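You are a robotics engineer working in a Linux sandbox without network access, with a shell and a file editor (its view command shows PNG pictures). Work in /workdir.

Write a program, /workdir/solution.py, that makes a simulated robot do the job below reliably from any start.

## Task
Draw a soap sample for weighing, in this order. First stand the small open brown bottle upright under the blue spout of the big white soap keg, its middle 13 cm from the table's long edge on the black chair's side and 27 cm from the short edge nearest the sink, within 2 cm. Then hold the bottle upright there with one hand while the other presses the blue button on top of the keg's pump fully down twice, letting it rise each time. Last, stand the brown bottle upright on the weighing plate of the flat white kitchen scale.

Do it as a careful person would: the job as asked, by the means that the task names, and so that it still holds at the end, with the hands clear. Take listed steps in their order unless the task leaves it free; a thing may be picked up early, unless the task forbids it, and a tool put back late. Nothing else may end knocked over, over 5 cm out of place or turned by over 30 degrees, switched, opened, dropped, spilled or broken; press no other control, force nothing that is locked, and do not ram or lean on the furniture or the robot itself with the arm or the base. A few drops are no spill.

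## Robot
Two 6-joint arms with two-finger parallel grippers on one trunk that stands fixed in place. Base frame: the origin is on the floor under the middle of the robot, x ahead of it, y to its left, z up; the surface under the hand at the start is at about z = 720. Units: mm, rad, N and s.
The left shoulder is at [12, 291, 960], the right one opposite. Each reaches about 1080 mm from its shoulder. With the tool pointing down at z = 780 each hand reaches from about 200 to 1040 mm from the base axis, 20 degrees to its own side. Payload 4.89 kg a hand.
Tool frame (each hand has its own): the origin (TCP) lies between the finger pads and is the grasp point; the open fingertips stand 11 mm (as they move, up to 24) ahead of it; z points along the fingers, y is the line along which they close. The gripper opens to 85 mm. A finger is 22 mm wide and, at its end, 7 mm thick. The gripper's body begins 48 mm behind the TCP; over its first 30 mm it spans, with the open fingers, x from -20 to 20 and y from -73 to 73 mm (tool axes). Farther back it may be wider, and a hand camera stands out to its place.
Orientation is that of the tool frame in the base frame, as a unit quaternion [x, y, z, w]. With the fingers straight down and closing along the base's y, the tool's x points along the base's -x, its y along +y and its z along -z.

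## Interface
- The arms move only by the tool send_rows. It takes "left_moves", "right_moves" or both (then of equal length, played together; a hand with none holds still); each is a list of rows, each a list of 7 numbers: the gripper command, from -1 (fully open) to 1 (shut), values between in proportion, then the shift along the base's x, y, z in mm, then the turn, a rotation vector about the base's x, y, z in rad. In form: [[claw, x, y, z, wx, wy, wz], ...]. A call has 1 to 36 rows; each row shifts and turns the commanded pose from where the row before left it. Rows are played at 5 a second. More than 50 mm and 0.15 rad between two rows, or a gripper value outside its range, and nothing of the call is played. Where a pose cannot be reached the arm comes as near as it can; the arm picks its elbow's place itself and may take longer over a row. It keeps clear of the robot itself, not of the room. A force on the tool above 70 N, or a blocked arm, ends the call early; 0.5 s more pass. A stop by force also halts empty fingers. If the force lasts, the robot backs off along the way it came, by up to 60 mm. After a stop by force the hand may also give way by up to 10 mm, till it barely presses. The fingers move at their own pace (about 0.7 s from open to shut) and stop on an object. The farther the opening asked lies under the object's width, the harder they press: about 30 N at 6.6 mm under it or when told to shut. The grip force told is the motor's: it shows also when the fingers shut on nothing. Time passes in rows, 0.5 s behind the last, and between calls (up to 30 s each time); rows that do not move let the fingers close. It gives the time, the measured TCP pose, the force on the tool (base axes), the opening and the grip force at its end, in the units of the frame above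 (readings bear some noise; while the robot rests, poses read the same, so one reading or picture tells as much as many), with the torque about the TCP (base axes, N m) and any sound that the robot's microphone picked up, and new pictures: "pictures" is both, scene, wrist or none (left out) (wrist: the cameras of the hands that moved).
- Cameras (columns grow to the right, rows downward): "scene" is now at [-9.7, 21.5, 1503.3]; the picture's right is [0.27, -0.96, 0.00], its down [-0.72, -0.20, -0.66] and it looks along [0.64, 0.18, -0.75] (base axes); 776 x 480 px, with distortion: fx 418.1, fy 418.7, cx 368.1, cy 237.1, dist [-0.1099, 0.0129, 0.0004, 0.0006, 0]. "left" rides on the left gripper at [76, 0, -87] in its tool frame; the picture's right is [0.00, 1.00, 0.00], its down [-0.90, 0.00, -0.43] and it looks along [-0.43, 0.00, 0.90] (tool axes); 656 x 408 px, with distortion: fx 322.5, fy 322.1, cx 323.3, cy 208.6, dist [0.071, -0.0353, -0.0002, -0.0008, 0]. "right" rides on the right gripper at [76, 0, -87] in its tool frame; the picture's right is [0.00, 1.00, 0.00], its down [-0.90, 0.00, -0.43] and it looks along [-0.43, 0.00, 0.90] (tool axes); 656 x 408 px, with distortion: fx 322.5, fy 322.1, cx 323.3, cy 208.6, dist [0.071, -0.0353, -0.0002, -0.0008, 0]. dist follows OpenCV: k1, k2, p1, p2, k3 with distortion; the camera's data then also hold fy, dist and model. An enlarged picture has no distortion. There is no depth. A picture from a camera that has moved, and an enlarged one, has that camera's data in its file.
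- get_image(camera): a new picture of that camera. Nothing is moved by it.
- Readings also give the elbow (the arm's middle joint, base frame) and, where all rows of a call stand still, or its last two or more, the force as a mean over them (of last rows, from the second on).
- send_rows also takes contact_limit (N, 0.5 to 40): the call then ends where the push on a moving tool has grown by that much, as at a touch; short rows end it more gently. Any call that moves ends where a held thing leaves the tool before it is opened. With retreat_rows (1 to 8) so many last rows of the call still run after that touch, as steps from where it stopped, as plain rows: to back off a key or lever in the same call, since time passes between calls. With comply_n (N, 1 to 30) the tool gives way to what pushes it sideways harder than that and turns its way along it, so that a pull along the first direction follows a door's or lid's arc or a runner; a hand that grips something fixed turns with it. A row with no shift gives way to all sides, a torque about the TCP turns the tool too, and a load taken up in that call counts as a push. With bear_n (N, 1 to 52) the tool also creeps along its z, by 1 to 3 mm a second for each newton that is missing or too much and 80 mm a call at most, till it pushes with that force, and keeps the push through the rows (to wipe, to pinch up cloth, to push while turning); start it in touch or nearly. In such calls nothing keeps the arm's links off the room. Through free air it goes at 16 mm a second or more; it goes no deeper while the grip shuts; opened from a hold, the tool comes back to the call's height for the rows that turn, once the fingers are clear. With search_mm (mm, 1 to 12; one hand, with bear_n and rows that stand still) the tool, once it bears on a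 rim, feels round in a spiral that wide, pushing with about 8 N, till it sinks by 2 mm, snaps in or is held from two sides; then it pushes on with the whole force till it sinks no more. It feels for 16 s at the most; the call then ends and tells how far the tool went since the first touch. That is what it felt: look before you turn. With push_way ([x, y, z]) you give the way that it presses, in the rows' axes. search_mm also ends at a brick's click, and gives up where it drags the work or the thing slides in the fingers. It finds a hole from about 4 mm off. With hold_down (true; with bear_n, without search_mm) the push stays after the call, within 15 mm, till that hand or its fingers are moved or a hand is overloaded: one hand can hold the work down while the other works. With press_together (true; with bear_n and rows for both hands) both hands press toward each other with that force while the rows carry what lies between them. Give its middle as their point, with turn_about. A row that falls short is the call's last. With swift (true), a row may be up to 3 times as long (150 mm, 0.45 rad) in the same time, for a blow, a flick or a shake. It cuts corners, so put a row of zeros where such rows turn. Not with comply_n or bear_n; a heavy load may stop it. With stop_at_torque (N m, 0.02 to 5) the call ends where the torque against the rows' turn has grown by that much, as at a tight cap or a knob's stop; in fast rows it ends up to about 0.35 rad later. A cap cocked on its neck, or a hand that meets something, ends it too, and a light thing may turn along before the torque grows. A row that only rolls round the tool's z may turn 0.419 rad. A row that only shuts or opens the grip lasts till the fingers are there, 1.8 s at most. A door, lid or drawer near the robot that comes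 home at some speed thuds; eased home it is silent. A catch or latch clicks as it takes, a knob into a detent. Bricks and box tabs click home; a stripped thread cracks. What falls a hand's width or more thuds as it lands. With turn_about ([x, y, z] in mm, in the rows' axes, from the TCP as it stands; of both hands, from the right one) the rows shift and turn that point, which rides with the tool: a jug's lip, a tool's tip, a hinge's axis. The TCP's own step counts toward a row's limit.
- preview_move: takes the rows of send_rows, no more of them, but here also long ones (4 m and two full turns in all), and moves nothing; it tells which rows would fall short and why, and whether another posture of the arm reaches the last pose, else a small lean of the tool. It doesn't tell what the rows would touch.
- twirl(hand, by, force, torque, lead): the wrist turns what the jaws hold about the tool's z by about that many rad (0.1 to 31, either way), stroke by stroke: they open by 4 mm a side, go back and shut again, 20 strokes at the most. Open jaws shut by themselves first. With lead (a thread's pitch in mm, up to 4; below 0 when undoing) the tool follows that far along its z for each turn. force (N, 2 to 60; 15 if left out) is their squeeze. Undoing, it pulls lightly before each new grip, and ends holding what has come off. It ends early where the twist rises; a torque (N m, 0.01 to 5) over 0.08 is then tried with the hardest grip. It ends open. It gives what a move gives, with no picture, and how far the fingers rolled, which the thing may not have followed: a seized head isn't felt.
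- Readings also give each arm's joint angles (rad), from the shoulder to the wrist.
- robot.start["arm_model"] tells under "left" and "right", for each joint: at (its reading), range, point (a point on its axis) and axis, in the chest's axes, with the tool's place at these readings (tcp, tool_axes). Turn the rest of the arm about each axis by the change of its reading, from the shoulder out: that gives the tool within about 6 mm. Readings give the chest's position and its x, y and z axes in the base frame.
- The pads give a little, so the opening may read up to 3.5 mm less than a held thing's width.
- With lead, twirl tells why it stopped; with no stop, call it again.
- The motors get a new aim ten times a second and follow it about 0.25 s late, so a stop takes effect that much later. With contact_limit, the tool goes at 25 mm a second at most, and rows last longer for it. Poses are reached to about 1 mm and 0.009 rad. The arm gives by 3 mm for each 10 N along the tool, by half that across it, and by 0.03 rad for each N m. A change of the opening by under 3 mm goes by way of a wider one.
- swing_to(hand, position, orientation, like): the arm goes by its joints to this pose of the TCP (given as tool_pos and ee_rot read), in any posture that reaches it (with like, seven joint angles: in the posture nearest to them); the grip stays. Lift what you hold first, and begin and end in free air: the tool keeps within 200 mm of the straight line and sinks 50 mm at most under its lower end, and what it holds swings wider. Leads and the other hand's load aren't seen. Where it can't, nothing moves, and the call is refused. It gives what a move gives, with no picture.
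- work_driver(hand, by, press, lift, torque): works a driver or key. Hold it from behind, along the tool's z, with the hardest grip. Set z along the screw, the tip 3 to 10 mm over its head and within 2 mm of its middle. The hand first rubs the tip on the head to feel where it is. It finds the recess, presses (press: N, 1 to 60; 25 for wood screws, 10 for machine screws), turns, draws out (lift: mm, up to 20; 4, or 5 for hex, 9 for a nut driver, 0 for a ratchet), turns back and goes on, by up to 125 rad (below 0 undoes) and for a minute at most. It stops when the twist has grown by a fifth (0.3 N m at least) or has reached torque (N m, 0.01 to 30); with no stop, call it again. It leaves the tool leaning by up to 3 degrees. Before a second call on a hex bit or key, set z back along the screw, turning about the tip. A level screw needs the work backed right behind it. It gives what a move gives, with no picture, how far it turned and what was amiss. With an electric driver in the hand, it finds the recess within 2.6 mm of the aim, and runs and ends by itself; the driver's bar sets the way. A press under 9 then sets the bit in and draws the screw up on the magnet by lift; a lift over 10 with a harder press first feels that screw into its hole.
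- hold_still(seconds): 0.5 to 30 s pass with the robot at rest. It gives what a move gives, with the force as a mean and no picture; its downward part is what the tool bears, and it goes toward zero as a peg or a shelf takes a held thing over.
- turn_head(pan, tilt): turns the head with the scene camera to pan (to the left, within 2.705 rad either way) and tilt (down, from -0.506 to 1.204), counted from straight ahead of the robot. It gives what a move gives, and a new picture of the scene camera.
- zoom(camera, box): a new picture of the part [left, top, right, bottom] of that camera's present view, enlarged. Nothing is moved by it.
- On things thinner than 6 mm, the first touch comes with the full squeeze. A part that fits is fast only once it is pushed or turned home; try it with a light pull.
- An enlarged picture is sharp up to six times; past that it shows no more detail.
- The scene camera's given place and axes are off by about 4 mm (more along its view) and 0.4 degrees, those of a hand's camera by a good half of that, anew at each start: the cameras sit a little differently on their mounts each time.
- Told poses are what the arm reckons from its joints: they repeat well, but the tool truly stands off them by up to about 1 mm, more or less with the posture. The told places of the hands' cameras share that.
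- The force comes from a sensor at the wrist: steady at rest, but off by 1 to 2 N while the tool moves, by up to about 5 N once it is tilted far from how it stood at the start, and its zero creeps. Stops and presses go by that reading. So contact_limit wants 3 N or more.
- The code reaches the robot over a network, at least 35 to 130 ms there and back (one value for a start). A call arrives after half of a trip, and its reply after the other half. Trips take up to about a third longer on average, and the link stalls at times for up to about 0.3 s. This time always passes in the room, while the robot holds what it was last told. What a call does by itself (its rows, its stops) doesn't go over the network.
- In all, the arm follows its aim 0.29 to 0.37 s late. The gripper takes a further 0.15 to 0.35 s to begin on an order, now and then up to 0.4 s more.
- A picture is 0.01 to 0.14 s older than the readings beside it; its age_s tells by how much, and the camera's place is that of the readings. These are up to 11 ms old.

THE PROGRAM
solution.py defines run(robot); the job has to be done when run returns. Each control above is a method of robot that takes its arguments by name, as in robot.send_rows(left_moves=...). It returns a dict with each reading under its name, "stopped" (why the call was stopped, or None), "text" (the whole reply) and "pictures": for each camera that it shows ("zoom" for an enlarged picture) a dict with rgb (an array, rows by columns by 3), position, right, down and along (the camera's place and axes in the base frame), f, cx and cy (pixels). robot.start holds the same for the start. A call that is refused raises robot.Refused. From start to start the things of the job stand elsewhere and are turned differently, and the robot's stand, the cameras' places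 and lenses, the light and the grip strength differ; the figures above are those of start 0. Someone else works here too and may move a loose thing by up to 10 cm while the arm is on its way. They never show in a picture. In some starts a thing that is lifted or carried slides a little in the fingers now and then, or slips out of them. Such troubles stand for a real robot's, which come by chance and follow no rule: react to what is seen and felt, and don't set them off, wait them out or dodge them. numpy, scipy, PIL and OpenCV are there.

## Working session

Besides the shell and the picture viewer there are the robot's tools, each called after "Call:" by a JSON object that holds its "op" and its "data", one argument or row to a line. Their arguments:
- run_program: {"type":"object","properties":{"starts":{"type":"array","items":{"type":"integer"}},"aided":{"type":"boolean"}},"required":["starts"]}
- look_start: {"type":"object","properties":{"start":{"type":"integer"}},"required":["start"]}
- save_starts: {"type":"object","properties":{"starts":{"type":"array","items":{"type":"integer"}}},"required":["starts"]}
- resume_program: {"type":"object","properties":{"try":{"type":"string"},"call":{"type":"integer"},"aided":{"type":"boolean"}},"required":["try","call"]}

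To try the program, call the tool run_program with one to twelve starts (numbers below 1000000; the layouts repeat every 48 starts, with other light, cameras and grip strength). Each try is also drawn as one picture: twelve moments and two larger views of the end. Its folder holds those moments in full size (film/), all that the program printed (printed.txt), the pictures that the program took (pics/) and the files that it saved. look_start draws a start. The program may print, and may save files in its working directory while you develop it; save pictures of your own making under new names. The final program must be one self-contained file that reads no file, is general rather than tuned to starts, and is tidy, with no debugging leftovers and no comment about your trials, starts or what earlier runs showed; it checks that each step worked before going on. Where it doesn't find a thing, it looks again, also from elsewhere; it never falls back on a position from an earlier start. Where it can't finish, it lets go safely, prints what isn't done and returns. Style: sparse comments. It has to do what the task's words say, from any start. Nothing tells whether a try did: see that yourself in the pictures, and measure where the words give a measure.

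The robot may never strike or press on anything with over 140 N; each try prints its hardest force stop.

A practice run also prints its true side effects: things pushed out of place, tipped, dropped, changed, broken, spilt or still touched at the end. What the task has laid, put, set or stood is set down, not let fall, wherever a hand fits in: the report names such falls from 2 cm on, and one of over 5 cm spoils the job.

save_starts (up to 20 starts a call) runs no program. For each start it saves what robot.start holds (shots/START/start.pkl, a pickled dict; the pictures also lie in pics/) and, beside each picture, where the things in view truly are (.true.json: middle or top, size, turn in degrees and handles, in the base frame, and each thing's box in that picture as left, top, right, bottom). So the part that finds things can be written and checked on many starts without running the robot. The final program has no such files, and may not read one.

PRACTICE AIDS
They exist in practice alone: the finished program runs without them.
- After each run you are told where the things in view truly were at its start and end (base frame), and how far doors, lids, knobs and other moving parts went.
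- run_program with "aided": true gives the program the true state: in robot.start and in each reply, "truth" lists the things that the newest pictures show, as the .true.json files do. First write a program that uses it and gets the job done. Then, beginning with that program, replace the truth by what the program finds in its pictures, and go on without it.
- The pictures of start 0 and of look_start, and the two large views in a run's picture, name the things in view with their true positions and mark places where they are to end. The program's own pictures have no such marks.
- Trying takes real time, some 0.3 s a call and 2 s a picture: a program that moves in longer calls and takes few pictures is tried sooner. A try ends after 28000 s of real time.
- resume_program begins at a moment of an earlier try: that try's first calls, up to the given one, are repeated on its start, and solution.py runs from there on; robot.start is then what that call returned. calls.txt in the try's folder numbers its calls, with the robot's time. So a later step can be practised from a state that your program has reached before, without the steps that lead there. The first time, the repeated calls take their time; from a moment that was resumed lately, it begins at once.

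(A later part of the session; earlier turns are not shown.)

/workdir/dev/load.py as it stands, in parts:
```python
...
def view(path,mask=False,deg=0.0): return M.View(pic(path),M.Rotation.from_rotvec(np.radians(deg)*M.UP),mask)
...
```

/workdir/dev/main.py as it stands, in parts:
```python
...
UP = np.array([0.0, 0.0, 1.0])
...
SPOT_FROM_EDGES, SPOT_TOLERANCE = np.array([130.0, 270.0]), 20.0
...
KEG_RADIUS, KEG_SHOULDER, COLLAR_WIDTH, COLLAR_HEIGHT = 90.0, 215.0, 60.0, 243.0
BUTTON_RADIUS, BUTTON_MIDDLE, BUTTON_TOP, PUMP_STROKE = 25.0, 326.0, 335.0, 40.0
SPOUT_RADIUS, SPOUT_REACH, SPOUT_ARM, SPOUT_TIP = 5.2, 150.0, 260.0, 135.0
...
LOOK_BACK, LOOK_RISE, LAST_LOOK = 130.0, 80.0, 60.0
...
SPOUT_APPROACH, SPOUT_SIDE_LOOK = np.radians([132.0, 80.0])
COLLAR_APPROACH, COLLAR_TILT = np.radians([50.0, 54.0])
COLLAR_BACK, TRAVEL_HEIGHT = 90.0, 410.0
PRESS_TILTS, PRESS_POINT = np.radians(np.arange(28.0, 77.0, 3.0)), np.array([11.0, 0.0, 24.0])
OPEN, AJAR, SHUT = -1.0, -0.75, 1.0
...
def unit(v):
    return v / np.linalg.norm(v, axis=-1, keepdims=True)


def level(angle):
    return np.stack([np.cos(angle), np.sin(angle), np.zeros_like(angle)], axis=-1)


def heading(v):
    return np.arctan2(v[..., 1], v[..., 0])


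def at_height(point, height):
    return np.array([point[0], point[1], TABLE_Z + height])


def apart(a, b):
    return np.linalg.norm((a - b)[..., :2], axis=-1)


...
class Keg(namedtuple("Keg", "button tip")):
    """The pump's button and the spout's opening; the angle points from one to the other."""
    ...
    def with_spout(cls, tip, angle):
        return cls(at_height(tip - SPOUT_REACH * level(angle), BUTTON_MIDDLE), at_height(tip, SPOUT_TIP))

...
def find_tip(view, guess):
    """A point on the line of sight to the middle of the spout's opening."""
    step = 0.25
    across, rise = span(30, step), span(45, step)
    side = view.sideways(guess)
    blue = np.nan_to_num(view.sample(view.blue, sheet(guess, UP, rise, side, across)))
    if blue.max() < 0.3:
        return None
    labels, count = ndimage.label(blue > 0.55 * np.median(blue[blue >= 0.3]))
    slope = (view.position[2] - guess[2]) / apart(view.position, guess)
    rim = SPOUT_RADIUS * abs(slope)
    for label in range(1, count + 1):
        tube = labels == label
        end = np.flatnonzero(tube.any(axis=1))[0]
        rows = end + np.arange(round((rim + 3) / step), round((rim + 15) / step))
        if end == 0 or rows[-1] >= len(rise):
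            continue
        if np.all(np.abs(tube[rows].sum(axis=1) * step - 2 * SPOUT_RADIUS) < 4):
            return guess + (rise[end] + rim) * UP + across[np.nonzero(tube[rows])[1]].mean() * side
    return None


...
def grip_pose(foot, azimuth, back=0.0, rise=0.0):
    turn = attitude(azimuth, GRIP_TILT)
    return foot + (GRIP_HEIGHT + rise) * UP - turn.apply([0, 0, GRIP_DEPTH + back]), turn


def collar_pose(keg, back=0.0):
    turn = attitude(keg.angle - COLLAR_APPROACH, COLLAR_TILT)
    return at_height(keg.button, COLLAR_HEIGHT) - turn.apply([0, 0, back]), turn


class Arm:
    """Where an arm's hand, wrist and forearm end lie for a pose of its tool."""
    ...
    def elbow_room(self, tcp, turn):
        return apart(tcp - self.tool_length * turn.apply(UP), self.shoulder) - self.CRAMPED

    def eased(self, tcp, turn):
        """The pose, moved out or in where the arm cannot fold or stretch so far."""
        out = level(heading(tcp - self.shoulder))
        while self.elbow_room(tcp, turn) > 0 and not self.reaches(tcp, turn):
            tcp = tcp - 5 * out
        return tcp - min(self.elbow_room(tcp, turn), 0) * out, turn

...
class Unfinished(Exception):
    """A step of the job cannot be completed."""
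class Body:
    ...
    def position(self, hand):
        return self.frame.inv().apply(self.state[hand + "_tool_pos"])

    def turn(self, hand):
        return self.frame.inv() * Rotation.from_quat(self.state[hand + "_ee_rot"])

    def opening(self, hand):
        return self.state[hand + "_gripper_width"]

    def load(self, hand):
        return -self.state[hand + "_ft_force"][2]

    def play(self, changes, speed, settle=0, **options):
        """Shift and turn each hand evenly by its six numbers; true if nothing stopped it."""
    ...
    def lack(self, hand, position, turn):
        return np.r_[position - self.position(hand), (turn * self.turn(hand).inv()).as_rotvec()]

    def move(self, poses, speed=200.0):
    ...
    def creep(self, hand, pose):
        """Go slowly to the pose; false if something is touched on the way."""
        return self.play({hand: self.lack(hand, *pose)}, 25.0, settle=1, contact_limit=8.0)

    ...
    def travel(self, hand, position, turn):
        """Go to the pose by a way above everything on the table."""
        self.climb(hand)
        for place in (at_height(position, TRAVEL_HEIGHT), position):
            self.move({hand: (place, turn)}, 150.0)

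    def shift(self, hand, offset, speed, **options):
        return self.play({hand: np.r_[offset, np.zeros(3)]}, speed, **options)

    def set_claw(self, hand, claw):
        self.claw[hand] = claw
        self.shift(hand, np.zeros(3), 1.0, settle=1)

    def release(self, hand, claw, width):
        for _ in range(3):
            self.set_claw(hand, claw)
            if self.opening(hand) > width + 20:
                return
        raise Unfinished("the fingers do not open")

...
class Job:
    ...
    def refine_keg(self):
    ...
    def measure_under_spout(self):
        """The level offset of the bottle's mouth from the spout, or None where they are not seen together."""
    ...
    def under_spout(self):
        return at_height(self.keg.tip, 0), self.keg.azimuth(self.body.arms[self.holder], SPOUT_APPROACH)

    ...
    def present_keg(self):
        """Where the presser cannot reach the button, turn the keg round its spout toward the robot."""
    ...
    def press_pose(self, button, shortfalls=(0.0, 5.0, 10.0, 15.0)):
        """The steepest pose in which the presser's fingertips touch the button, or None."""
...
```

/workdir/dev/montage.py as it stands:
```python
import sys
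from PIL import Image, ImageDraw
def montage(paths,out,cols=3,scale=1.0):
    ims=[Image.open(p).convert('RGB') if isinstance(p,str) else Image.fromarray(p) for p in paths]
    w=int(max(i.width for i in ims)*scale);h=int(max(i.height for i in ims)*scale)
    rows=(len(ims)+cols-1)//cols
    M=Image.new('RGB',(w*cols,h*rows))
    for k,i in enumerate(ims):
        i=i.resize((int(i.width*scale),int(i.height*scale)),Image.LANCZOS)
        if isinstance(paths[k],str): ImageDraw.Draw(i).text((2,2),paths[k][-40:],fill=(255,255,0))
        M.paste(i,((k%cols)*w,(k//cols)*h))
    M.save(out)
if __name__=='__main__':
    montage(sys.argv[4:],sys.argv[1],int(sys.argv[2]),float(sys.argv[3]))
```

```bash
cd /workdir; sed -n 520,1120p dev/main.py
```

```text
        return legs


class Unfinished(Exception):
    """A step of the job cannot be completed."""


class Body:
    """The robot's moves and pictures, with its newest readings."""

    def __init__(self, robot):
        self.robot = robot
        self.state = dict(robot.start)
        self.claw = {"left": OPEN, "right": OPEN}
        self.head = self.frame = self.arms = None
        self.face(0.0)

    def face(self, angle):
        """From now on, places and moves are given in the base's axes turned left by this angle."""
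        start = self.robot.start
        self.frame = Rotation.from_rotvec(angle * UP)
        self.arms = {hand: Arm(start["arm_model"][hand], start["chest position"], self.frame) for hand in self.claw}

    def position(self, hand):
        return self.frame.inv().apply(self.state[hand + "_tool_pos"])

    def turn(self, hand):
        return self.frame.inv() * Rotation.from_quat(self.state[hand + "_ee_rot"])

    def opening(self, hand):
        return self.state[hand + "_gripper_width"]

    def load(self, hand):
        return -self.state[hand + "_ft_force"][2]

    def play(self, changes, speed, settle=0, **options):
        """Shift and turn each hand evenly by its six numbers; true if nothing stopped it."""
        count = int(np.ceil(max(max(1, 5 * np.linalg.norm(c[:3]) / speed, np.linalg.norm(c[3:]) / 0.11)
                                for c in changes.values())))
        steps = {hand: self.frame.apply(change.reshape(2, 3)).ravel() / count for hand, change in changes.items()}
        rows = {hand + "_moves": [[self.claw[hand], *step.tolist()]] * count
                + [[self.claw[hand]] + [0.0] * 6] * settle for hand, step in steps.items()}
        for first in range(0, count + settle, 36):
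            self.state.update(self.robot.send_rows(**{k: r[first:first + 36] for k, r in rows.items()}, **options))
            if self.state["stopped"]:
                return False
        return True

    def lack(self, hand, position, turn):
        return np.r_[position - self.position(hand), (turn * self.turn(hand).inv()).as_rotvec()]

    def move(self, poses, speed=200.0):
        changes = {hand: self.lack(hand, *pose) for hand, pose in poses.items()}
        for settle in (1, 5):
            if not self.play(changes, speed, settle):
                break
            lacks = [self.lack(hand, *pose) for hand, pose in poses.items()]
            if all(np.linalg.norm(lack[:3]) < 8 and np.linalg.norm(lack[3:]) < 0.06 for lack in lacks):
                return
            changes = dict.fromkeys(poses, np.zeros(6))
        raise Unfinished(self.state["stopped"] or "a pose is out of reach")

    def creep(self, hand, pose):
        """Go slowly to the pose; false if something is touched on the way."""
        return self.play({hand: self.lack(hand, *pose)}, 25.0, settle=1, contact_limit=8.0)

    def climb(self, hand):
        if self.position(hand)[2] < TABLE_Z + TRAVEL_HEIGHT - 10:
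            self.move({hand: (at_height(self.position(hand), TRAVEL_HEIGHT), self.turn(hand))})

    def travel(self, hand, position, turn):
        """Go to the pose by a way above everything on the table."""
        self.climb(hand)
        for place in (at_height(position, TRAVEL_HEIGHT), position):
            self.move({hand: (place, turn)}, 150.0)

    def shift(self, hand, offset, speed, **options):
        return self.play({hand: np.r_[offset, np.zeros(3)]}, speed, **options)

    def set_claw(self, hand, claw):
        self.claw[hand] = claw
        self.shift(hand, np.zeros(3), 1.0, settle=1)

    def release(self, hand, claw, width):
        for _ in range(3):
            self.set_claw(hand, claw)
            if self.opening(hand) > width + 20:
                return
        raise Unfinished("the fingers do not open")

    def hand_view(self, hand, mask=True):
        picture = self.robot.get_image(camera=hand)["pictures"][hand]
        return View(picture, self.frame, open_fingers=mask and self.claw[hand] != SHUT)

    def head_view(self, tilt):
        reply = self.robot.turn_head(pan=float(self.frame.as_rotvec()[2]), tilt=tilt)
        self.state.update(reply)
        self.head = View(reply["pictures"]["scene"], self.frame)
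        return self.head

    def head_close_up(self, point, half_height):
        size = np.array(self.head.value.shape[::-1])
        half = half_height * self.head.focal[0] / np.linalg.norm(point - self.head.position) * size / size[1]
        middle = np.clip(self.head.project(point), half, size - 1 - half)
        box = [int(v) for v in (*(middle - half), *(middle + half))]
        return View(self.robot.zoom(camera="scene", box=box)["pictures"]["zoom"], self.frame)


class Job:
    """The holder carries and holds the bottle, the presser works the pump, the watcher looks down on the keg."""

    def __init__(self, robot):
        self.body = Body(robot)
        self.holder, self.presser, self.watcher = "left", "right", None
        self.keg = self.keg_home = self.scale = self.room = self.stand_by = None
        self.foot = self.azimuth = self.gripped = None

    # Looking

    def look_around(self):
        """Find the keg with the head, and face the table so that the spout points to the left."""
        body, down = self.body, attitude(0.0, 0.0)
        for spread, tilt in ((380, 0.85), (470, 0.75), (240, 0.8), (540, 0.7)):
            body.face(0.0)
            body.move({"left": (at_height([430, spread], 530), down), "right": (at_height([430, -spread], 530), down)})
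            for pan in (0.0, -0.7, 0.7):
                body.face(pan)
                glimpse = find_keg(body.head_view(tilt))
                if glimpse and abs(glimpse.angle - np.pi / 2) < 1.0:
                    body.face(pan + glimpse.angle - np.pi / 2)
                    view = body.head_view(tilt)
                    self.keg, self.scale = find_keg(view), find_scale(view)
                if self.keg:
                    return
        raise Unfinished("the keg was not found")

    def share_out(self):
        if not self.body.arms[self.holder].reaches(*grip_pose(*self.under_spout())):
            self.holder, self.presser = self.presser, self.holder
        self.watcher = self.presser
        self.stand_by = {self.presser: self.over_keg()}
        if apart(self.over_keg()[0], self.keg.button) > 260:
            self.watcher = self.holder
            self.stand_by = {self.presser: (self.body.position(self.presser), self.body.turn(self.presser))}

    def over_keg(self):
        arm = self.body.arms[self.watcher]
        azimuth = self.keg.azimuth(arm, np.pi / 2)
        place = self.keg.button + 40 * level(self.keg.angle) - 170 * level(azimuth)
        return arm.eased(at_height(place, 480), attitude(azimuth, 0.0))

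    def over_table(self):
        place = self.scale.plate + [-90, -50, 0] if self.scale else self.keg.tip + [-280, 200, 0]
        return at_height(place, 420), attitude(0.0, 0.0)

    def look_down(self, offset=0.0):
        """Pictures from over the keg and from over the table."""
        posts = [(hand, self.body.arms[hand].eased(position + offset, turn))
                 for hand, (position, turn) in ((self.watcher, self.over_keg()), (self.holder, self.over_table()))]
        views = []
        for hand, pose in posts:
            self.body.move({**dict(posts), hand: pose})
            views.append(self.body.hand_view(hand))
        return views

    def survey(self):
        """Look down till scale and bottle are seen, and map the clutter."""
        views, scale, foot = [], None, None
        for offset in ([0, 0, 0], [-150, 0, 60], [80, 0, 60], [-200, -100, 80], [-200, 120, 80]):
            pair = self.look_down(offset)
            views += pair
            scale = scale or find_scale(pair[1]) or find_scale(pair[0])
            if scale:
                self.scale = scale
                foot = self.spot_bottle(pair)
            if foot is not None:
                break
        else:
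            raise Unfinished("no upright brown bottle was found" if scale else "the scale was not found")
        if len(views) > 2:
            views += self.look_down()
        self.foot = foot
        self.room = Room(views + [self.body.head], self.keg, self.scale,
                         self.body.arms[self.holder], alone=self.watcher == self.holder)
        return views

    def spot_bottle(self, views, near=None):
        finds = []
        for view in views:
            foot, fit = find_bottle(view, 0.0, near)
            if foot is None or self.scale.outside(foot) < BOTTLE_RADIUS + 25:
                raised, raised_fit = find_bottle(view, SCALE_HEIGHT, near)
                if raised is not None and self.scale.outside(raised) < -5:
                    foot, fit = raised, raised_fit
            if foot is not None:
                finds.append((fit, foot))
        return max(finds, key=lambda find: find[0])[1] if finds else None

    def scale_in_place(self):
        scale = find_scale(self.body.hand_view(self.presser))
        if scale and 25 < apart(scale.plate, self.scale.plate) < 150:
            self.scale = scale
        return self.scale is self.room.scale

    def views_around(self, hand, position, turn):
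        for offset in ([0, 0, 0], [-30, -30, 0], [-20, 40, 15], [-50, 0, 0]):
            self.body.move({hand: self.body.arms[hand].eased(position + offset, turn)})
            yield self.body.hand_view(hand, mask=False)

    def refine_keg(self):
        if self.watcher != self.holder:
            self.body.move({self.holder: self.over_table(), self.watcher: self.over_keg()})
        self.body.climb(self.watcher)
        self.body.claw[self.watcher] = OPEN
        for view in self.views_around(self.watcher, *self.over_keg()):
            keg = find_keg(view)
            if keg and apart(keg.tip, self.keg.tip) < 70:
                self.keg = keg
                return
        raise Unfinished("the keg is not seen from close by")

    def risen_button(self):
        known = at_height(self.keg.button, 0)
        azimuth = heading(known - self.body.arms[self.presser].shoulder)
        lookout = at_height(known, BUTTON_TOP + 110) - 85 * level(azimuth)
        for view in self.views_around(self.presser, lookout, attitude(azimuth, PRESS_TILTS[0])):
            seen, fit = fit_shape(view, 0.8 - view.blue, BUTTON_SHAPE, known, 24 * np.eye(2, 3))
            if fit > 0.5 and apart(seen, known) < 18:
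                return (seen + known) / 2
        raise Unfinished("the pump's button is not seen standing up")

    def spout_views(self):
        body = self.body
        if self.watcher != self.holder:
            body.move({self.watcher: self.over_keg()})
            return [body.hand_view(self.holder), body.hand_view(self.watcher, mask=False), self.spout_close_up()]
        aside = self.keg.azimuth(body.arms[self.holder], SPOUT_SIDE_LOOK)
        views = []
        for azimuth, rise in ((aside, 60.0), (self.azimuth, 0.0)):
            body.move({self.holder: grip_pose(self.foot, azimuth, LOOK_BACK, rise)}, 100.0)
            views.append(body.hand_view(self.holder))
        return views

    def measure_under_spout(self):
        """The level offset of the bottle's mouth from the spout, or None where they are not seen together."""
        pairs = [(view, self.sight_mouth(view), find_tip(view, self.keg.tip)) for view in self.spout_views()]
        pairs = [pair for pair in pairs if pair[1] is not None and pair[2] is not None]
        if len(pairs) < 2:
            return None
        mouth = triangulate([(view, mouth) for view, mouth, _ in pairs])
        self.keg = self.keg._replace(tip=triangulate([(view, tip) for view, _, tip in pairs]))
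        return (mouth - self.keg.tip) * [1, 1, 0]

    def spout_close_up(self):
        return self.body.head_close_up(at_height(self.keg.tip, 80), 100)

    def sight_mouth(self, view):
        ways = 24.0 * np.array([view.sideways(self.foot), UP])
        foot, fit = fit_shape(view, view.value, BOTTLE_SHAPE, self.foot, ways, lowest=62.0)
        return foot + BOTTLE_HEIGHT * UP if fit > 0.5 else None

    # Handling the bottle

    def reach(self, back=0.0, rise=0.0, speed=150.0):
        """Bring the holder this far from its grip; false if it touches something on the way in."""
        pose = grip_pose(self.foot, self.azimuth, back, rise)
        if back < LOOK_BACK:
            return self.body.creep(self.holder, pose)
        self.body.move({self.holder: pose}, speed)
        return True

    def close_in(self, back, rise=0.0):
        """Come this near and look; gives the bottle's foot if it still stands in its place."""
        if not self.reach(back, rise):
            return None
        foot = self.spot_bottle([self.body.hand_view(self.holder)], self.foot)
        return foot if foot is not None and apart(foot, self.foot) < 15 else None

    def pick_up(self):
        for _ in range(8):
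            self.azimuth = self.room.grip_azimuth(self.foot)
            self.body.claw[self.holder] = AJAR
            for back, rise in ((LOOK_BACK, LOOK_RISE), (LOOK_BACK, 0.0), (LAST_LOOK, 0.0)):
                seen = self.close_in(back, rise)
                if seen is None:
                    break
                self.foot = np.r_[(self.foot + seen)[:2] / 2, seen[2]]
            if seen is not None and self.grip():
                return
            self.withdraw()
            self.survey()
        raise Unfinished("the bottle could not be gripped")

    def grip(self):
        if not self.reach():
            return False
        self.body.set_claw(self.holder, SHUT)
        if abs(self.body.opening(self.holder) - 2 * BOTTLE_RADIUS) > 5:
            self.let_go()
            return False
        self.gripped = self.body.hand_view(self.holder), self.foot
        return True

    def grip_holds(self):
        view, foot = self.gripped
        shift, likeness = label_shift(view, self.body.hand_view(self.holder), foot)
        return self.body.opening(self.holder) > 2 * BOTTLE_RADIUS - 5 and shift < 3.5 and likeness > 0.6

    def held_foot(self):
        return self.body.position(self.holder) - grip_pose(np.zeros(3), self.azimuth)[0]

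    def carry(self, legs):
        """Carry the bottle along the legs; false if it slid in the fingers or the scale was moved."""
        if all(self.carry_leg(*leg) for leg in legs):
            return True
        # The bottle is never put down astride the scale's rim.
        here = self.held_foot()
        beside = [foot for foot, _ in legs if self.scale.outside(foot) > RIM_OUTER - 5]
        if beside and RIM_INNER + 10 < self.scale.outside(here) < RIM_OUTER - 8:
            nearest = min(beside, key=lambda foot: apart(foot, here))
            self.body.shift(self.holder, (nearest - here) * [1, 1, 0], 30.0)
        return False

    def carry_leg(self, foot, azimuth):
        if self.scale.outside(foot) < 120 and not self.scale_in_place():
            return False
        self.azimuth = azimuth
        change = self.body.lack(self.holder, *grip_pose(foot, azimuth))
        return self.body.play({self.holder: change}, 60.0, settle=1) and self.grip_holds()

    def set_down(self):
        """Lower the bottle till it is felt to stand."""
        ground = TABLE_Z + SCALE_HEIGHT * (self.scale.outside(self.held_foot()) < 0)
        last_touch = np.inf
        for _ in range(6):
            if self.body.opening(self.holder) < 10:
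                break
            drop = max(self.held_foot()[2] - ground, 0) + 8
            touched = not self.body.shift(self.holder, -drop * UP, 8.0, contact_limit=3.5)
            height = self.held_foot()[2]
            if touched and (height < ground + 3 or last_touch - height < 1) or height < TABLE_Z - 8:
                break
            last_touch = height if touched else np.inf
        self.foot = np.r_[self.held_foot()[:2], ground]

    def let_go(self):
        self.body.release(self.holder, AJAR, 2 * BOTTLE_RADIUS)
        self.gripped = None
        self.reach(LOOK_BACK, speed=100.0)

    def withdraw(self):
        if self.body.position(self.holder)[2] < grip_pose(self.foot, self.azimuth, LOOK_BACK)[0][2] - 10:
            self.reach(LOOK_BACK)
        self.reach(LOOK_BACK, LOOK_RISE)

    def bring(self, goal):
        """Stand the bottle where goal() says; after a slide it is put down and gripped anew."""
        for _ in range(25):
            self.pick_up()
            arrived = self.carry(self.room.route(self.foot, self.azimuth, *goal()))
            self.set_down()
            self.let_go()
            if arrived:
                return
            self.withdraw()
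            if self.scale is not self.room.scale:
                self.survey()
        raise Unfinished("the bottle keeps sliding in the fingers")

    def under_spout(self):
        return at_height(self.keg.tip, 0), self.keg.azimuth(self.body.arms[self.holder], SPOUT_APPROACH)

    def on_plate(self):
        return self.scale.plate, self.room.grip_azimuth(self.scale.plate)

    # Handling the keg

    def present_keg(self):
        """Where the presser cannot reach the button, turn the keg round its spout toward the robot."""
        if self.press_pose(self.keg.button, shortfalls=[0.0]):
            return
        aim, angle = self.keg.tip, heading(self.keg.tip)
        if not self.press_pose(Keg.with_spout(aim, angle).button):
            raise Unfinished("only one hand reaches the keg")
        self.keg_home = self.keg
        # The standing bottle marks the spot that the spout has to stay over.
        before = self.measure_under_spout()
        for tolerance in (8.0, 5.0, 5.0):
            self.move_keg(Keg.with_spout(aim, angle), tolerance)
            aim, self.azimuth = self.under_spout()
            self.body.claw[self.holder] = AJAR
            self.body.travel(self.holder, *grip_pose(self.foot, self.azimuth, LOOK_BACK))
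            after = self.measure_under_spout()
            if before is None or after is None or not 0.5 < apart(after, before) / SPOT_TOLERANCE < 1.1:
                return
            aim = aim + after - before
        raise Unfinished("the spout could not be kept over the asked spot")

    def return_keg(self):
        if self.keg_home:
            self.body.move(self.stand_by)
            self.move_keg(self.keg_home, 12.0)
            self.keg_home = None

    def move_keg(self, goal, tolerance):
        body, hand, last_miss = self.body, self.holder, np.inf
        for attempt in range(7):
            self.refine_keg()
            miss = apart(np.array(self.keg), np.array(goal)).max()
            if miss < tolerance + max(attempt - 1, 0):
                return
            if miss > last_miss + 8:
                break
            last_miss = miss
            body.travel(hand, *collar_pose(self.keg, COLLAR_BACK))
            if body.creep(hand, collar_pose(self.keg)):
                body.set_claw(hand, SHUT)
                self.slide_keg(goal)
                body.release(hand, OPEN, COLLAR_WIDTH)
            body.shift(hand, body.turn(hand).apply(-COLLAR_BACK * UP), 60.0)
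        raise Unfinished("the keg could not be slid into place")

    def slide_keg(self, goal):
        """Slide the keg by its collar, turning it round its spout."""
        body, hand, start = self.body, self.holder, self.keg
        swing = goal.angle - start.angle
        for share in np.r_[np.linspace(0, 1, int(abs(swing) / 0.15) + 2)[1:], 1]:
            if abs(body.opening(hand) - COLLAR_WIDTH) > 5:
                return
            station = Keg.with_spout(start.tip + share * (goal.tip - start.tip), start.angle + share * swing)
            change = body.lack(hand, *collar_pose(station)) * [1, 1, 0, 0, 0, 1]
            if not body.play({hand: change}, 20.0, settle=1, contact_limit=35.0):
                return
            self.keg = station

    def press_pose(self, button, shortfalls=(0.0, 5.0, 10.0, 15.0)):
        """The steepest pose in which the presser's fingertips touch the button, or None."""
        arm = self.body.arms[self.presser]
        azimuth = heading(button - arm.shoulder)
        for short, tilt in product(shortfalls, PRESS_TILTS):
            turn = attitude(azimuth, tilt)
            top = at_height(button, BUTTON_TOP) - short * level(azimuth) - turn.apply(PRESS_POINT)
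            if arm.reaches(top + 20 * UP, turn):
                return top, turn
        return None

    def stroke(self, top, turn):
        """Press the button to its stop and let it rise; true if it went the whole way."""
        body, hand = self.body, self.presser
        body.claw[hand] = SHUT
        body.move({hand: (top + 15 * UP, turn)}, 75.0)
        # The arm gives under load, so it is sent deeper than the stroke.
        sent = body.position(hand)[2] - top[2] + PUMP_STROKE + 8
        blocked, at_stop = not body.shift(hand, -sent * UP, 20.0, settle=2, contact_limit=40.0), False
        depth = top[2] - body.position(hand)[2]
        while not (blocked or at_stop) and depth < PUMP_STROKE + 6:
            blocked = not body.shift(hand, -4 * UP, 20.0, settle=2)
            sent, before, depth = sent + 4, depth, top[2] - body.position(hand)[2]
            at_stop = depth - before < 0.6
        body.shift(hand, ((depth + 15 if blocked else sent) + 5) * UP, 40.0, settle=3)
        body.claw[hand] = OPEN
        return (at_stop or blocked) and abs(depth - PUMP_STROKE) < 6

    # The steps

    def stand_under_spout(self):
        self.look_around()
        self.share_out()
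        self.refine_keg()
        edges = edge_distances(self.survey(), self.keg.tip)
        if np.abs(edges - SPOT_FROM_EDGES).max() > SPOT_TOLERANCE:
            print(f"The spout seems off the asked spot: {edges[0]:.0f} and {edges[1]:.0f} mm from the edges.")
        self.bring(self.under_spout)
        self.hold_under_spout()

    def hold_under_spout(self):
        for attempt in range(5):
            if attempt:
                self.withdraw()
                self.return_keg()
                self.refine_keg()
                self.survey()
                self.bring(self.under_spout)
            if not self.keg_home:
                self.present_keg()
            if self.centre_and_hold():
                return
        raise Unfinished("the bottle's mouth could not be centred under the spout")

    def centre_and_hold(self):
        for tolerance in (1.5, 2.0, 2.0, 2.5, 3.0):
            offset = self.measure_under_spout()
            if offset is None or np.linalg.norm(offset) > 30:
                return False
            mouth = self.sight_mouth(self.spout_close_up())
            if self.close_in(LAST_LOOK) is None or not self.grip():
                return False
            if np.linalg.norm(offset) < tolerance:
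                held = self.sight_mouth(self.spout_close_up())
                if mouth is None or held is not None and np.linalg.norm(held - mouth) < tolerance + 0.5:
                    return True
            else:
                lifted = self.held_foot() + 5 * UP
                self.carry([(lifted, self.azimuth), (lifted - offset, self.azimuth)])
                self.set_down()
            self.let_go()
        return False

    def pump_twice(self):
        strokes = 0
        for _ in range(4):
            if not self.grip_holds():
                self.body.move(self.stand_by)
                self.let_go()
                self.hold_under_spout()
            pose = self.press_pose(self.risen_button())
            if not pose:
                raise Unfinished("the button is out of the free hand's reach")
            strokes += self.stroke(*pose)
            if strokes == 2:
                self.risen_button()
                self.body.move(self.stand_by)
                return
        raise Unfinished("the button does not go fully down")

    def stand_on_scale(self):
        self.let_go()
        for attempt in range(4):
            if attempt:
                self.bring(self.on_plate)
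            self.withdraw()
            self.return_keg()
            self.survey()
            if self.foot[2] > TABLE_Z and apart(self.foot, self.scale.plate) < 35:
                return
        raise Unfinished("the bottle is not seen standing on the plate")

    def give_up(self):
        body = self.body
        if self.gripped:
            self.set_down()
            self.let_go()
        for hand in (self.holder, self.presser):
            for way, height in ((body.turn(hand).apply(-UP), 140), (UP, TRAVEL_HEIGHT)):
                body.shift(hand, max(TABLE_Z + height - body.position(hand)[2], 0) * way / way[2], 80.0)
        self.return_keg()


def run(robot):
    job = Job(robot)
    steps = [("stand the bottle under the spout", job.stand_under_spout),
             ("press the pump twice", job.pump_twice),
             ("stand the bottle on the scale", job.stand_on_scale)]
    try:
        while steps:
            steps[0][1]()
            steps.pop(0)
        print("The sample is drawn and stands on the scale.")
    except (Unfinished, robot.Refused) as trouble:
        print(f"Not done: {'; '.join(name for name, _ in steps)} ({trouble}).")
        try:
            job.give_up()
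        except (Unfinished, robot.Refused) as trouble:
            print(f"Not done either: clearing up ({trouble}).")
```

```bash
cd /workdir; ls runs/028_start22 runs/027_start29; cat dev/trace.py; cat dev/brief.sh; cat dev/load.py; tail -30 runs/027_start29/trace.txt | cut -c1-220; ls runs/027_start29/pics | tail -40
```

```text
runs/027_start29:
calls.txt
film
film.png
pics
printed.txt
solution.py
trace.txt

runs/028_start22:
calls.txt
film
film.png
log.txt
pics
printed.txt
solution.py


# ---- tracing (development only)
def _trace():
    import functools
    log = open("trace.txt", "w", buffering=1)
    np.set_printoptions(precision=1, suppress=True, linewidth=250)
    depth = [0]; B = {}
    def short(x):
        if isinstance(x, View): return "V" + str(x.position.round().astype(int))
        if isinstance(x, (float, np.floating)): return f"{x:.2f}"
        if isinstance(x, (list, tuple)): return "(" + ",".join(short(i) for i in x) + ")"
        if isinstance(x, (np.ndarray, bool, np.bool_, str, int)) or x is None: return str(x)
        if isinstance(x, Rotation): return "R%.0f/%.0f" % (np.degrees(heading(x.apply(UP))), np.degrees(np.arccos(-x.apply(UP)[2])))
        return "."
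    def wrap(owner, name):
        f = owner[name] if isinstance(owner, dict) else getattr(owner, name)
        @functools.wraps(f)
        def g(*a, **k):
            if a and isinstance(a[0], Job): B["b"] = a[0].body
            depth[0] += 1
            try: r = f(*a, **k)
            finally: depth[0] -= 1
            st = B["b"].state if B else {}
            extra = ""
            if name == "play": extra = "".join(f" {h[0].upper()}{a[0].position(h)} w{st[h + '_gripper_width']} g{st[h + '_grip_force']} F{st[h + '_ft_force']}" for h in a[1]) + f" {(st['stopped'] or '')[:90]}"
            if name in ("survey", "refine_keg", "set_down", "look_around", "carry_keg"): extra = f" keg{short(a[0].keg)} scale{short(a[0].scale)} foot{short(a[0].foot)}"
            if name == "look_around": extra += f" frame {np.degrees(a[0].body.frame.as_rotvec()[2]):.2f}"
            log.write(f"{st.get('t')} {' ' * depth[0]}{name} -> {short(r)}{extra}\n")
            return r
        owner.__setitem__(name, g) if isinstance(owner, dict) else setattr(owner, name, g)
    for n in ("find_keg", "find_tip", "find_bottle", "find_scale", "label_shift", "edge_distances"): wrap(globals(), n)
    for n, f in list(vars(Job).items()):
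        if callable(f) and n not in ("__init__", "held_foot", "reach", "over_keg", "over_table", "spout_close_up", "views_around", "under_spout", "on_plate"): wrap(Job, n)
    for n in ("grip_azimuth", "route"): wrap(Room, n)
    wrap(Body, "play")
_run = run
def run(robot):
    _trace()
    _run(robot)
#!/bin/bash
for d in "$@"; do echo -n "== ${d#runs/}: offsets "; grep measure_under $d/trace.txt | sed -E 's/.*-> //; s/ +/ /g; s/ -?0\. ?\]/]/' | tr '\n' ' '
echo -n " edges $(grep edge_dist $d/trace.txt | sed -E 's/.*-> //') strokes $(grep 'stroke ->' $d/trace.txt | sed -E 's/.*-> (.).*/\1/' | tr -d '\n')"
echo " like $(grep label_shift $d/trace.txt | sed -E 's/.*\((.*),(.*)\)/\2:\1/' | sort -n | head -2 | tr '\n' ' ')"
grep -E "close_in -> None|grip -> False|grip_holds -> False|centre_and_hold -> False|scale_in_place -> False|find_keg -> None|find_tip -> None|sight_mouth -> None" $d/trace.txt | sed -E 's/ +/ /g' | cut -c1-100 | tr '\n' ';' | sed 's/^/     /; s/$/\n/'; done
import json, sys, numpy as np
from PIL import Image
sys.path.insert(0,'/workdir/dev')
import main as M
np.set_printoptions(precision=1, suppress=True, linewidth=200)
def pic(path):
    d=json.load(open(path[:-4]+'.json')); d['rgb']=np.array(Image.open(path).convert('RGB')); return d
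def view(path,mask=False,deg=0.0): return M.View(pic(path),M.Rotation.from_rotvec(np.radians(deg)*M.UP),mask)
import cv2
def overlay(path,v,foot,heights=(0,100),k=3,half=(70,120)):
    im=np.array(Image.open(path).convert('RGB')); im=cv2.resize(im,None,fx=k,fy=k,interpolation=cv2.INTER_CUBIC)
    pts,_=M.outline(v,M.BOTTLE_SHAPE,foot,heights[0]); px=(v.project(pts)+0.5)*k-0.5
    for p in px: cv2.circle(im,(int(round(p[0])),int(round(p[1]))),2,(0,255,0),-1)
    c=px.mean(axis=0).astype(int); im=np.pad(im,((half[1]*k,)*2,(half[0]*k,)*2,(0,0)))
    return im[c[1]:c[1]+2*half[1]*k,c[0]:c[0]+2*half[0]*k]
898.2      spot_bottle -> [943.  -17.9 720. ]
898.2     close_in -> [943.  -17.9 720. ]
902.0      play -> True L[941.8 -16.6 766.4] w74.4 g0.0 F[1.1, -0.9, -0.4] 
904.4      play -> True L[941.7 -16.5 766.1] w38.5 g40.1 F[0.6, -0.4, 0.5] 
904.4     grip -> True
904.4    pick_up -> None
904.4    route -> (([943.1 -18.  737. ],-0.79),([957.1 -23.9 737. ],-0.88))
906.0      play -> True L[942.1 -16.5 783.5] w38.5 g40.5 F[1.0, -0.3, -0.3] 
906.0       label_shift -> (0.00,0.96)
906.0      grip_holds -> True
906.0     carry_leg -> True
907.4      play -> True L[956.1 -23.1 784.2] w38.5 g40.2 F[1.0, -0.7, -0.2] 
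907.4       label_shift -> (0.00,0.96)
907.4      grip_holds -> True
907.4     carry_leg -> True
907.4    carry -> True
911.1     play -> False L[956.7 -22.9 766.3] w38.5 g40.5 F[0.9, -0.4, 0.5] stopped in row 15 (left hand): the force on the tool changed by as much as was asked; the 
911.1    set_down -> None keg([ 935.6 -172.3 1046. ],[957.1 -23.9 855. ]) scale([705.  237.5 738. ],0.00) foot[957.6 -24.  720. ]
912.9     play -> True L[956.7 -22.9 766.3] w74.8 g0.1 F[0.7, -0.6, -0.1] 
915.2     play -> True L[897.5  47.7 857.3] w74.4 g0.0 F[1.1, -0.6, -1.0] 
915.2    let_go -> None
915.2   bring -> None
915.2    press_pose -> None
915.2    press_pose -> None
916.2  play -> True L[895.6  49.6 860.5] w74.4 g0.1 F[1.5, -0.2, -0.5] 
920.5  play -> True L[ 895.6   49.6 1130.4] w74.8 g0.1 F[1.0, -0.4, -0.8] 
921.4  play -> True R[  34.9 -572.7 1250.1] w85.1 g0.1 F[-0.6, -0.7, 0.4] 
922.3  play -> True R[  34.9 -572.7 1250.1] w85.1 g0.1 F[-0.6, -0.5, 0.4] 
922.3  return_keg -> None
922.3 give_up -> None
424_left.json
424_left.png
427_left.json
427_left.png
448_left.json
448_left.png
460_left.json
460_left.png
464_left.json
464_left.png
466_left.json
466_left.png
468_left.json
468_left.png
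470_left.json
470_left.png
476_left.json
476_left.png
498_left.json
498_left.png
509_left.json
509_left.png
511_left.json
511_left.png
513_left.json
513_left.png
515_left.json
515_left.png
517_left.json
517_left.png
519_left.json
519_left.png
521_left.json
521_left.png
525_left.json
525_left.png
527_left.json
527_left.png
529_left.json
529_left.png
```

```bash
cd /workdir; grep -n "find_tip\|sight_mouth\|measure_under\|present_keg\|move_keg\|refine_keg" runs/027_start29/trace.txt | cut -c1-200 | head -50; python3 - <<'E'
import glob,json,numpy as np,sys
sys.path.insert(0,'dev')
from load import *
for f in sorted(glob.glob('runs/027_start29/pics/*_left.png'))[:70]:
    d=json.load(open(f[:-4]+'.json'))
    p=M.Rotation.from_rotvec(np.radians(-45)*M.UP).apply(d['position'])
    if p[2]<940 and p[0]>880: print(f,p)
E
```

```text
9:9.7  refine_keg -> None keg([ 922.8 -162.4 1046. ],[920.9 -12.4 855. ]) scale([712.5 237.5 738. ],0.00) footNone
81:59.8     sight_mouth -> [921.6 -14.5 820. ]
82:59.8     find_tip -> [920.7 -11.3 856. ]
83:59.8     sight_mouth -> [920.7 -12.9 820.8]
84:59.8     find_tip -> [921.2 -12.  856.8]
85:59.8    measure_under_spout -> [ 2.1 -3.1 -0. ]
89:65.2     refine_keg -> None keg([ 922.8 -162.3 1046. ],[920.8 -12.3 855. ]) scale([705.  237.5 738. ],0.00) foot[921.2 -12.3 720. ]
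112:112.0     refine_keg -> None keg([ 771.5  -14.4 1046. ],[921.  -26.2 855. ]) scale([705.  237.5 738. ],0.00) foot[921.2 -12.3 720. ]
125:135.5     refine_keg -> None keg([ 768.5  -13.  1046. ],[918.4 -18.9 855. ]) scale([705.  237.5 738. ],0.00) foot[921.2 -12.3 720. ]
126:135.5    move_keg -> None
132:147.1     sight_mouth -> [921.7 -12.3 820. ]
133:147.1     find_tip -> [919.5 -18.7 855.7]
134:147.1     sight_mouth -> [921.8 -12.9 820.5]
135:147.1     find_tip -> None
136:147.1    measure_under_spout -> None
137:147.1   present_keg -> None
141:152.9     sight_mouth -> [921.2 -12.3 820. ]
142:152.9     find_tip -> [919.4 -18.8 855.7]
143:152.9     sight_mouth -> [921.6 -12.7 820.7]
144:152.9     find_tip -> None
145:152.9    measure_under_spout -> None
153:160.7     refine_keg -> None keg([ 768.4  -12.9 1046. ],[918.3 -18.8 855. ]) scale([705.  237.5 738. ],0.00) foot[921.2 -12.3 720. ]
176:207.1     refine_keg -> None keg([ 926.4 -164.9 1046. ],[936.2 -15.2 855. ]) scale([705.  237.5 738. ],0.00) foot[921.2 -12.3 720. ]
189:231.1     refine_keg -> None keg([ 925.1 -164.9 1046. ],[930.9 -15.  855. ]) scale([705.  237.5 738. ],0.00) foot[921.2 -12.3 720. ]
190:231.1    move_keg -> None
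194:232.3   refine_keg -> None keg([ 925.2 -164.9 1046. ],[931.1 -15.  855. ]) scale([705.  237.5 738. ],0.00) foot[921.2 -12.3 720. ]
242:270.5     sight_mouth -> [931.5 -17.9 820. ]
243:270.5     find_tip -> [930.9 -13.6 855. ]
244:270.5     sight_mouth -> [930.6 -15.9 821. ]
245:270.5     find_tip -> [930.2 -15.8 856.8]
246:270.5    measure_under_spout -> [ 4.1 -3.8 -0. ]
250:275.9     refine_keg -> None keg([ 925.3 -164.7 1046. ],[929.2 -14.7 855. ]) scale([705.  237.5 738. ],0.00) foot[931.1 -15.4 720. ]
273:323.1     refine_keg -> None keg([ 780.5  -16.  1046. ],[930.1 -27.8 855. ]) scale([705.  237.5 738. ],0.00) foot[931.1 -15.4 720. ]
286:346.8     refine_keg -> None keg([ 778.4  -15.8 1046. ],[928.2 -23.6 855. ]) scale([705.  237.5 738. ],0.00) foot[931.1 -15.4 720. ]
299:371.2     refine_keg -> None keg([ 776.8  -16.  1046. ],[926.6 -23.9 855. ]) scale([705.  237.5 738. ],0.00) foot[931.1 -15.4 720. ]
300:371.2    move_keg -> None
306:382.8     sight_mouth -> [931.4 -15.4 820.5]
307:382.8     find_tip -> [927.9 -23.7 855.7]
308:382.8     sight_mouth -> [931.7 -16.  820.5]
309:382.8     find_tip -> None
310:382.8    measure_under_spout -> None
311:382.8   present_keg -> None
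315:388.6     sight_mouth -> [931.4 -15.4 820.5]
316:388.6     find_tip -> [927.9 -23.7 855.7]
317:388.6     sight_mouth -> [931.9 -16.1 820.2]
318:388.6     find_tip -> None
319:388.6    measure_under_spout -> None
327:396.3     refine_keg -> None keg([ 777.   -16.2 1046. ],[926.8 -24.  855. ]) scale([705.  237.5 738. ],0.00) foot[931.1 -15.4 720. ]
350:443.0     refine_keg -> None keg([ 926.7 -169.1 1046. ],[944.3 -20.1 855. ]) scale([705.  237.5 738. ],0.00) foot[931.1 -15.4 720. ]
363:466.5     refine_keg -> None keg([ 929.  -167.8 1046. ],[940.8 -18.3 855. ]) scale([705.  237.5 738. ],0.00) foot[931.1 -15.4 720. ]
runs/027_start29/pics/101_left.png [892.7 194.  925.8]
runs/027_start29/pics/103_left.png [1067.   135.3  866.4]
runs/027_start29/pics/105_left.png [893.  194.7 926.2]
runs/027_start29/pics/108_left.png [1066.5  136.   865.5]
runs/027_start29/pics/237_left.png [906.  191.1 926.9]
runs/027_start29/pics/239_left.png [1079.   130.4  865.7]
runs/027_start29/pics/241_left.png [906.7 191.2 927.3]
runs/027_start29/pics/243_left.png [1079.   131.6  864.7]
runs/027_start29/pics/352_left.png [911.2 188.4 926. ]
runs/027_start29/pics/354_left.png [1085.3  133.6  866.2]
runs/027_start29/pics/356_left.png [912.3 187.8 927. ]
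runs/027_start29/pics/358_left.png [1085.8  133.6  866. ]
```

```bash
cd /workdir; python3 dev/montage.py dev/m1.png 2 1 runs/027_start29/pics/101_left.png runs/027_start29/pics/103_left.png
```

```text
(no output)
```

View /workdir/dev/m1.png

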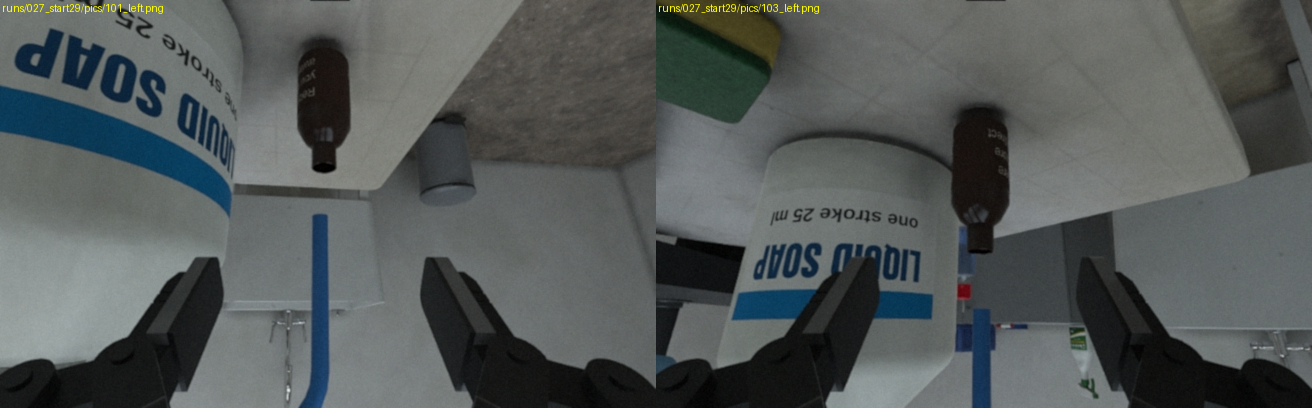

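```bash
cd /workdir; python3 - <<'E'
import re
s=open('dev/main.py').read()
def rep(a,b,n=1):
    global s
    assert s.count(a)==n,(a,s.count(a))
    s=s.replace(a,b)
rep('''        if np.all(np.abs(tube[rows].sum(axis=1) * step - 2 * SPOUT_RADIUS) < 4):
            return guess + (rise[end] + rim) * UP + across[np.nonzero(tube[rows])[1]].mean() * side
''','''        if np.all(np.abs(tube[rows].sum(axis=1) * step - 2 * SPOUT_RADIUS) < 4):
            return guess + (rise[end] + rim) * UP + across[np.nonzero(tube[rows])[1]].mean() * side
''')
rep('''COLLAR_APPROACH, COLLAR_TILT = np.radians([50.0, 54.0])
''','''COLLAR_APPROACH, COLLAR_TILT, KEG_PLAY = np.radians([20.0, 50.0, 6.0])
''')
rep('''    def load(self, hand):
        return -self.state[hand + "_ft_force"][2]

''','')
rep('''        self.foot = self.azimuth = self.gripped = None
''','''        self.foot = self.azimuth = self.gripped = None
        self.keg_turned = False
''')
rep('''        lookout = at_height(known, BUTTON_TOP + 110) - 85 * level(azimuth)
''','''        lookout = at_height(known, BUTTON_TOP + 110) - (190 if self.keg_turned else 85) * level(azimuth)
''')
rep('''        for azimuth, rise in ((aside, 60.0), (self.azimuth, 0.0)):
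''','''        for azimuth, rise in ((aside, 100.0), (aside, 60.0), (self.azimuth, 40.0), (self.azimuth, 0.0)):
''')
rep('''        if len(pairs) < 2:
            return None
        mouth =''','''        sights = [unit(tip - view.position) for view, _, tip in pairs]
        if not any(a @ b < 0.93 for a, b in product(sights, repeat=2)):
            return None
        mouth =''')
a=s.index('    def present_keg(self):'); b=s.index('    def press_pose(self')
s=s[:a]+'''    def present_keg(self):
        """Where the presser cannot reach the button, turn the keg round its spout toward that hand."""
        if self.keg_turned or self.press_pose(self.keg.button, shortfalls=[0.0]):
            return
        aim = self.keg_home.tip
        angle = heading(aim - self.body.arms[self.presser].shoulder / 2)
        if not self.press_pose(Keg.with_spout(aim, angle).button):
            raise Unfinished("only one hand reaches the keg")
        # The standing bottle marks the spot that the spout has to stay over.
        astray, before = self.keg.tip - aim, self.measure_under_spout()
        if before is None:
            return
        self.keg_turned = True
        for tolerance in (8.0, 5.0, 5.0):
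            self.move_keg(Keg.with_spout(aim, angle), tolerance)
            aim, self.azimuth = self.under_spout()
            self.body.claw[self.holder] = AJAR
            self.body.travel(self.holder, *grip_pose(self.foot, self.azimuth, LOOK_BACK))
            after = self.measure_under_spout()
            if after is None or not 0.5 < apart(after, before + astray) / SPOT_TOLERANCE < 1.1:
                return
            aim = aim + after - before - astray
        raise Unfinished("the spout could not be kept over the asked spot")

    def return_keg(self):
        if self.keg_turned:
            self.body.move(self.stand_by)
            self.move_keg(self.keg_home, 10.0)
            self.keg_turned = False

    def move_keg(self, goal, tolerance):
        body, hand = self.body, self.holder
        for attempt in range(7):
            self.refine_keg()
            swing = goal.angle - self.keg.angle
            if abs(swing) < KEG_PLAY:
                swing = 0.0
                if apart(self.keg.tip, goal.tip) < tolerance + max(attempt - 2, 0):
                    return
            body.travel(hand, *collar_pose(self.keg, COLLAR_BACK))
            if body.creep(hand, collar_pose(self.keg)):
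                body.set_claw(hand, SHUT)
                self.slide_keg(goal.tip, swing)
                body.release(hand, OPEN, COLLAR_WIDTH)
            body.shift(hand, body.turn(hand).apply(-COLLAR_BACK * UP), 60.0)
        raise Unfinished("the keg could not be slid into place")

    def slide_keg(self, tip, swing):
        """Slide the keg by its collar till the spout is over the tip's place, then round the spout."""
        body, hand = self.body, self.holder
        for angle in self.keg.angle + np.r_[np.linspace(0, swing, int(np.ceil(abs(swing) / 0.15)) + 1), swing]:
            if abs(body.opening(hand) - COLLAR_WIDTH) > 5:
                return
            station = Keg.with_spout(tip, angle)
            change = body.lack(hand, *collar_pose(station)) * [1, 1, 0, 0, 0, 1]
            if not body.play({hand: change}, 20.0, settle=1, contact_limit=35.0):
                return
            self.keg = station

'''+s[b:]
rep('''        self.refine_keg()
        edges =''','''        self.refine_keg()
        self.keg_home = self.keg
        edges =''')
rep('''            if not self.keg_home:
                self.present_keg()
''','''            self.present_keg()
''')
open('dev/main.py','w').write(s)
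E
python3 - <<'E'
import sys; sys.path.insert(0,'/workdir/dev')
from load import *
import pickle,glob
print(glob.glob('/workdir/shots/2[29]'))
st=pickle.load(open(sorted(glob.glob('/workdir/shots/*/start.pkl'))[0],'rb'))
for deg,hand,F in ((-45,'right',(870,-10)),(45,'left',(920,-10))):
    fr=M.Rotation.from_rotvec(np.radians(deg)*M.UP)
    arm=M.Arm(st['arm_model'][hand],st['chest position'],fr)
    for ap in (0,20,35,50):
      for tilt in (48,50,54):
        M.COLLAR_APPROACH=np.radians(ap); M.COLLAR_TILT=np.radians(tilt)
        r=[[arm.elbow_room(*M.collar_pose(M.Keg.with_spout(np.r_[F,0.],a),b))+285 for a in np.radians(np.arange(-12,95,3.))] for b in (0,90)]
        print(hand,ap,tilt,np.min(r,axis=1),np.argmin(r,axis=1)*3-12,np.array(r)[:,[0,-1]].ravel(), arm.tool_length)
E
```

```text
['/workdir/shots/22']
right 0 48 [254.7 187.8] [24 24] [376.1 554.5 356.9 571.9] 241.97057000000004
right 0 50 [249.1 180.2] [24 24] [374.1 555.7 355.5 574.4] 241.97057000000004
right 0 54 [238.7 166. ] [24 24] [370.5 558.  353.2 579.2] 241.97057000000004
right 20 48 [259.6 193.7] [36 36] [437.5 492.1 442.6 487.3] 241.97057000000004
right 20 50 [254.1 186.2] [36 36] [437.5 491.3 443.8 487.3] 241.97057000000004
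right 20 54 [243.8 172.1] [36 39] [437.8 490.1 446.4 487.7] 241.97057000000004
right 35 48 [269.9 205.3] [45 48] [484.  447.  504.8 423.6] 241.97057000000004
right 35 50 [264.5 197.8] [45 48] [485.4 444.7 507.6 421.5] 241.97057000000004
right 35 54 [254.4 183.7] [45 48] [488.2 440.6 513.2 417.9] 241.97057000000004
right 50 48 [285.4 222.7] [51 57] [527.9 408.  561.9 365.6] 241.97057000000004
right 50 50 [280.3 215.4] [54 57] [530.5 404.2 566.1 361.2] 241.97057000000004
right 50 54 [270.5 201.8] [54 57] [535.4 397.3 574.2 353.4] 241.97057000000004
left 0 48 [324.1 265.1] [-12 -12] [324.1 843.  265.1 893.7] 242.08714000000003
left 0 50 [319.1 258.7] [-12 -12] [319.1 847.1 258.7 899.6] 242.08714000000003
left 0 54 [309.7 246.7] [-12 -12] [309.7 854.9 246.7 910.7] 242.08714000000003
left 20 48 [313.5 247.1] [-12 -12] [313.5 794.5 247.1 830.6] 242.08714000000003
left 20 50 [308.  239.6] [-12 -12] [308.  797.4 239.6 834.9] 242.08714000000003
left 20 54 [297.7 225.4] [-12 -12] [297.7 802.8 225.4 843.2] 242.08714000000003
left 35 48 [323.5 258.7] [-6 -3] [327.6 751.6 270.9 773.7] 242.08714000000003
left 35 50 [318.2 251.3] [-6 -3] [322.7 753.2 264.8 776.6] 242.08714000000003
left 35 54 [308.3 237.5] [-6 -3] [313.7 756.4 253.5 782.1] 242.08714000000003
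left 50 48 [338.9 276.4] [3 6] [357.4 705.3 318.5 711.5] 242.08714000000003
left 50 50 [333.8 269.3] [3 6] [353.9 705.6 314.7 712.6] 242.08714000000003
left 50 54 [324.3 255.6] [3 9] [347.4 706.2 307.9 714.8] 242.08714000000003
```

```bash
cd /workdir; python3 - <<'E'
s=open('dev/main.py').read()
def rep(a,b,n=1):
    global s
    assert s.count(a)==n,(a,s.count(a))
    s=s.replace(a,b)
rep('''            self.move({hand: (at_height(self.position(hand), TRAVEL_HEIGHT), self.turn(hand))})
''','''            self.move({hand: self.arms[hand].eased(at_height(self.position(hand), TRAVEL_HEIGHT), self.turn(hand))})
''')
rep('''        for place in (at_height(position, TRAVEL_HEIGHT), position):
            self.move({hand: (place, turn)}, 150.0)
''','''        for pose in (self.arms[hand].eased(at_height(position, TRAVEL_HEIGHT), turn), (position, turn)):
            self.move({hand: pose}, 150.0)
''')
open('dev/main.py','w').write(s)
E
cat dev/main.py dev/trace.py > solution.py
```

```text
(no output)
```

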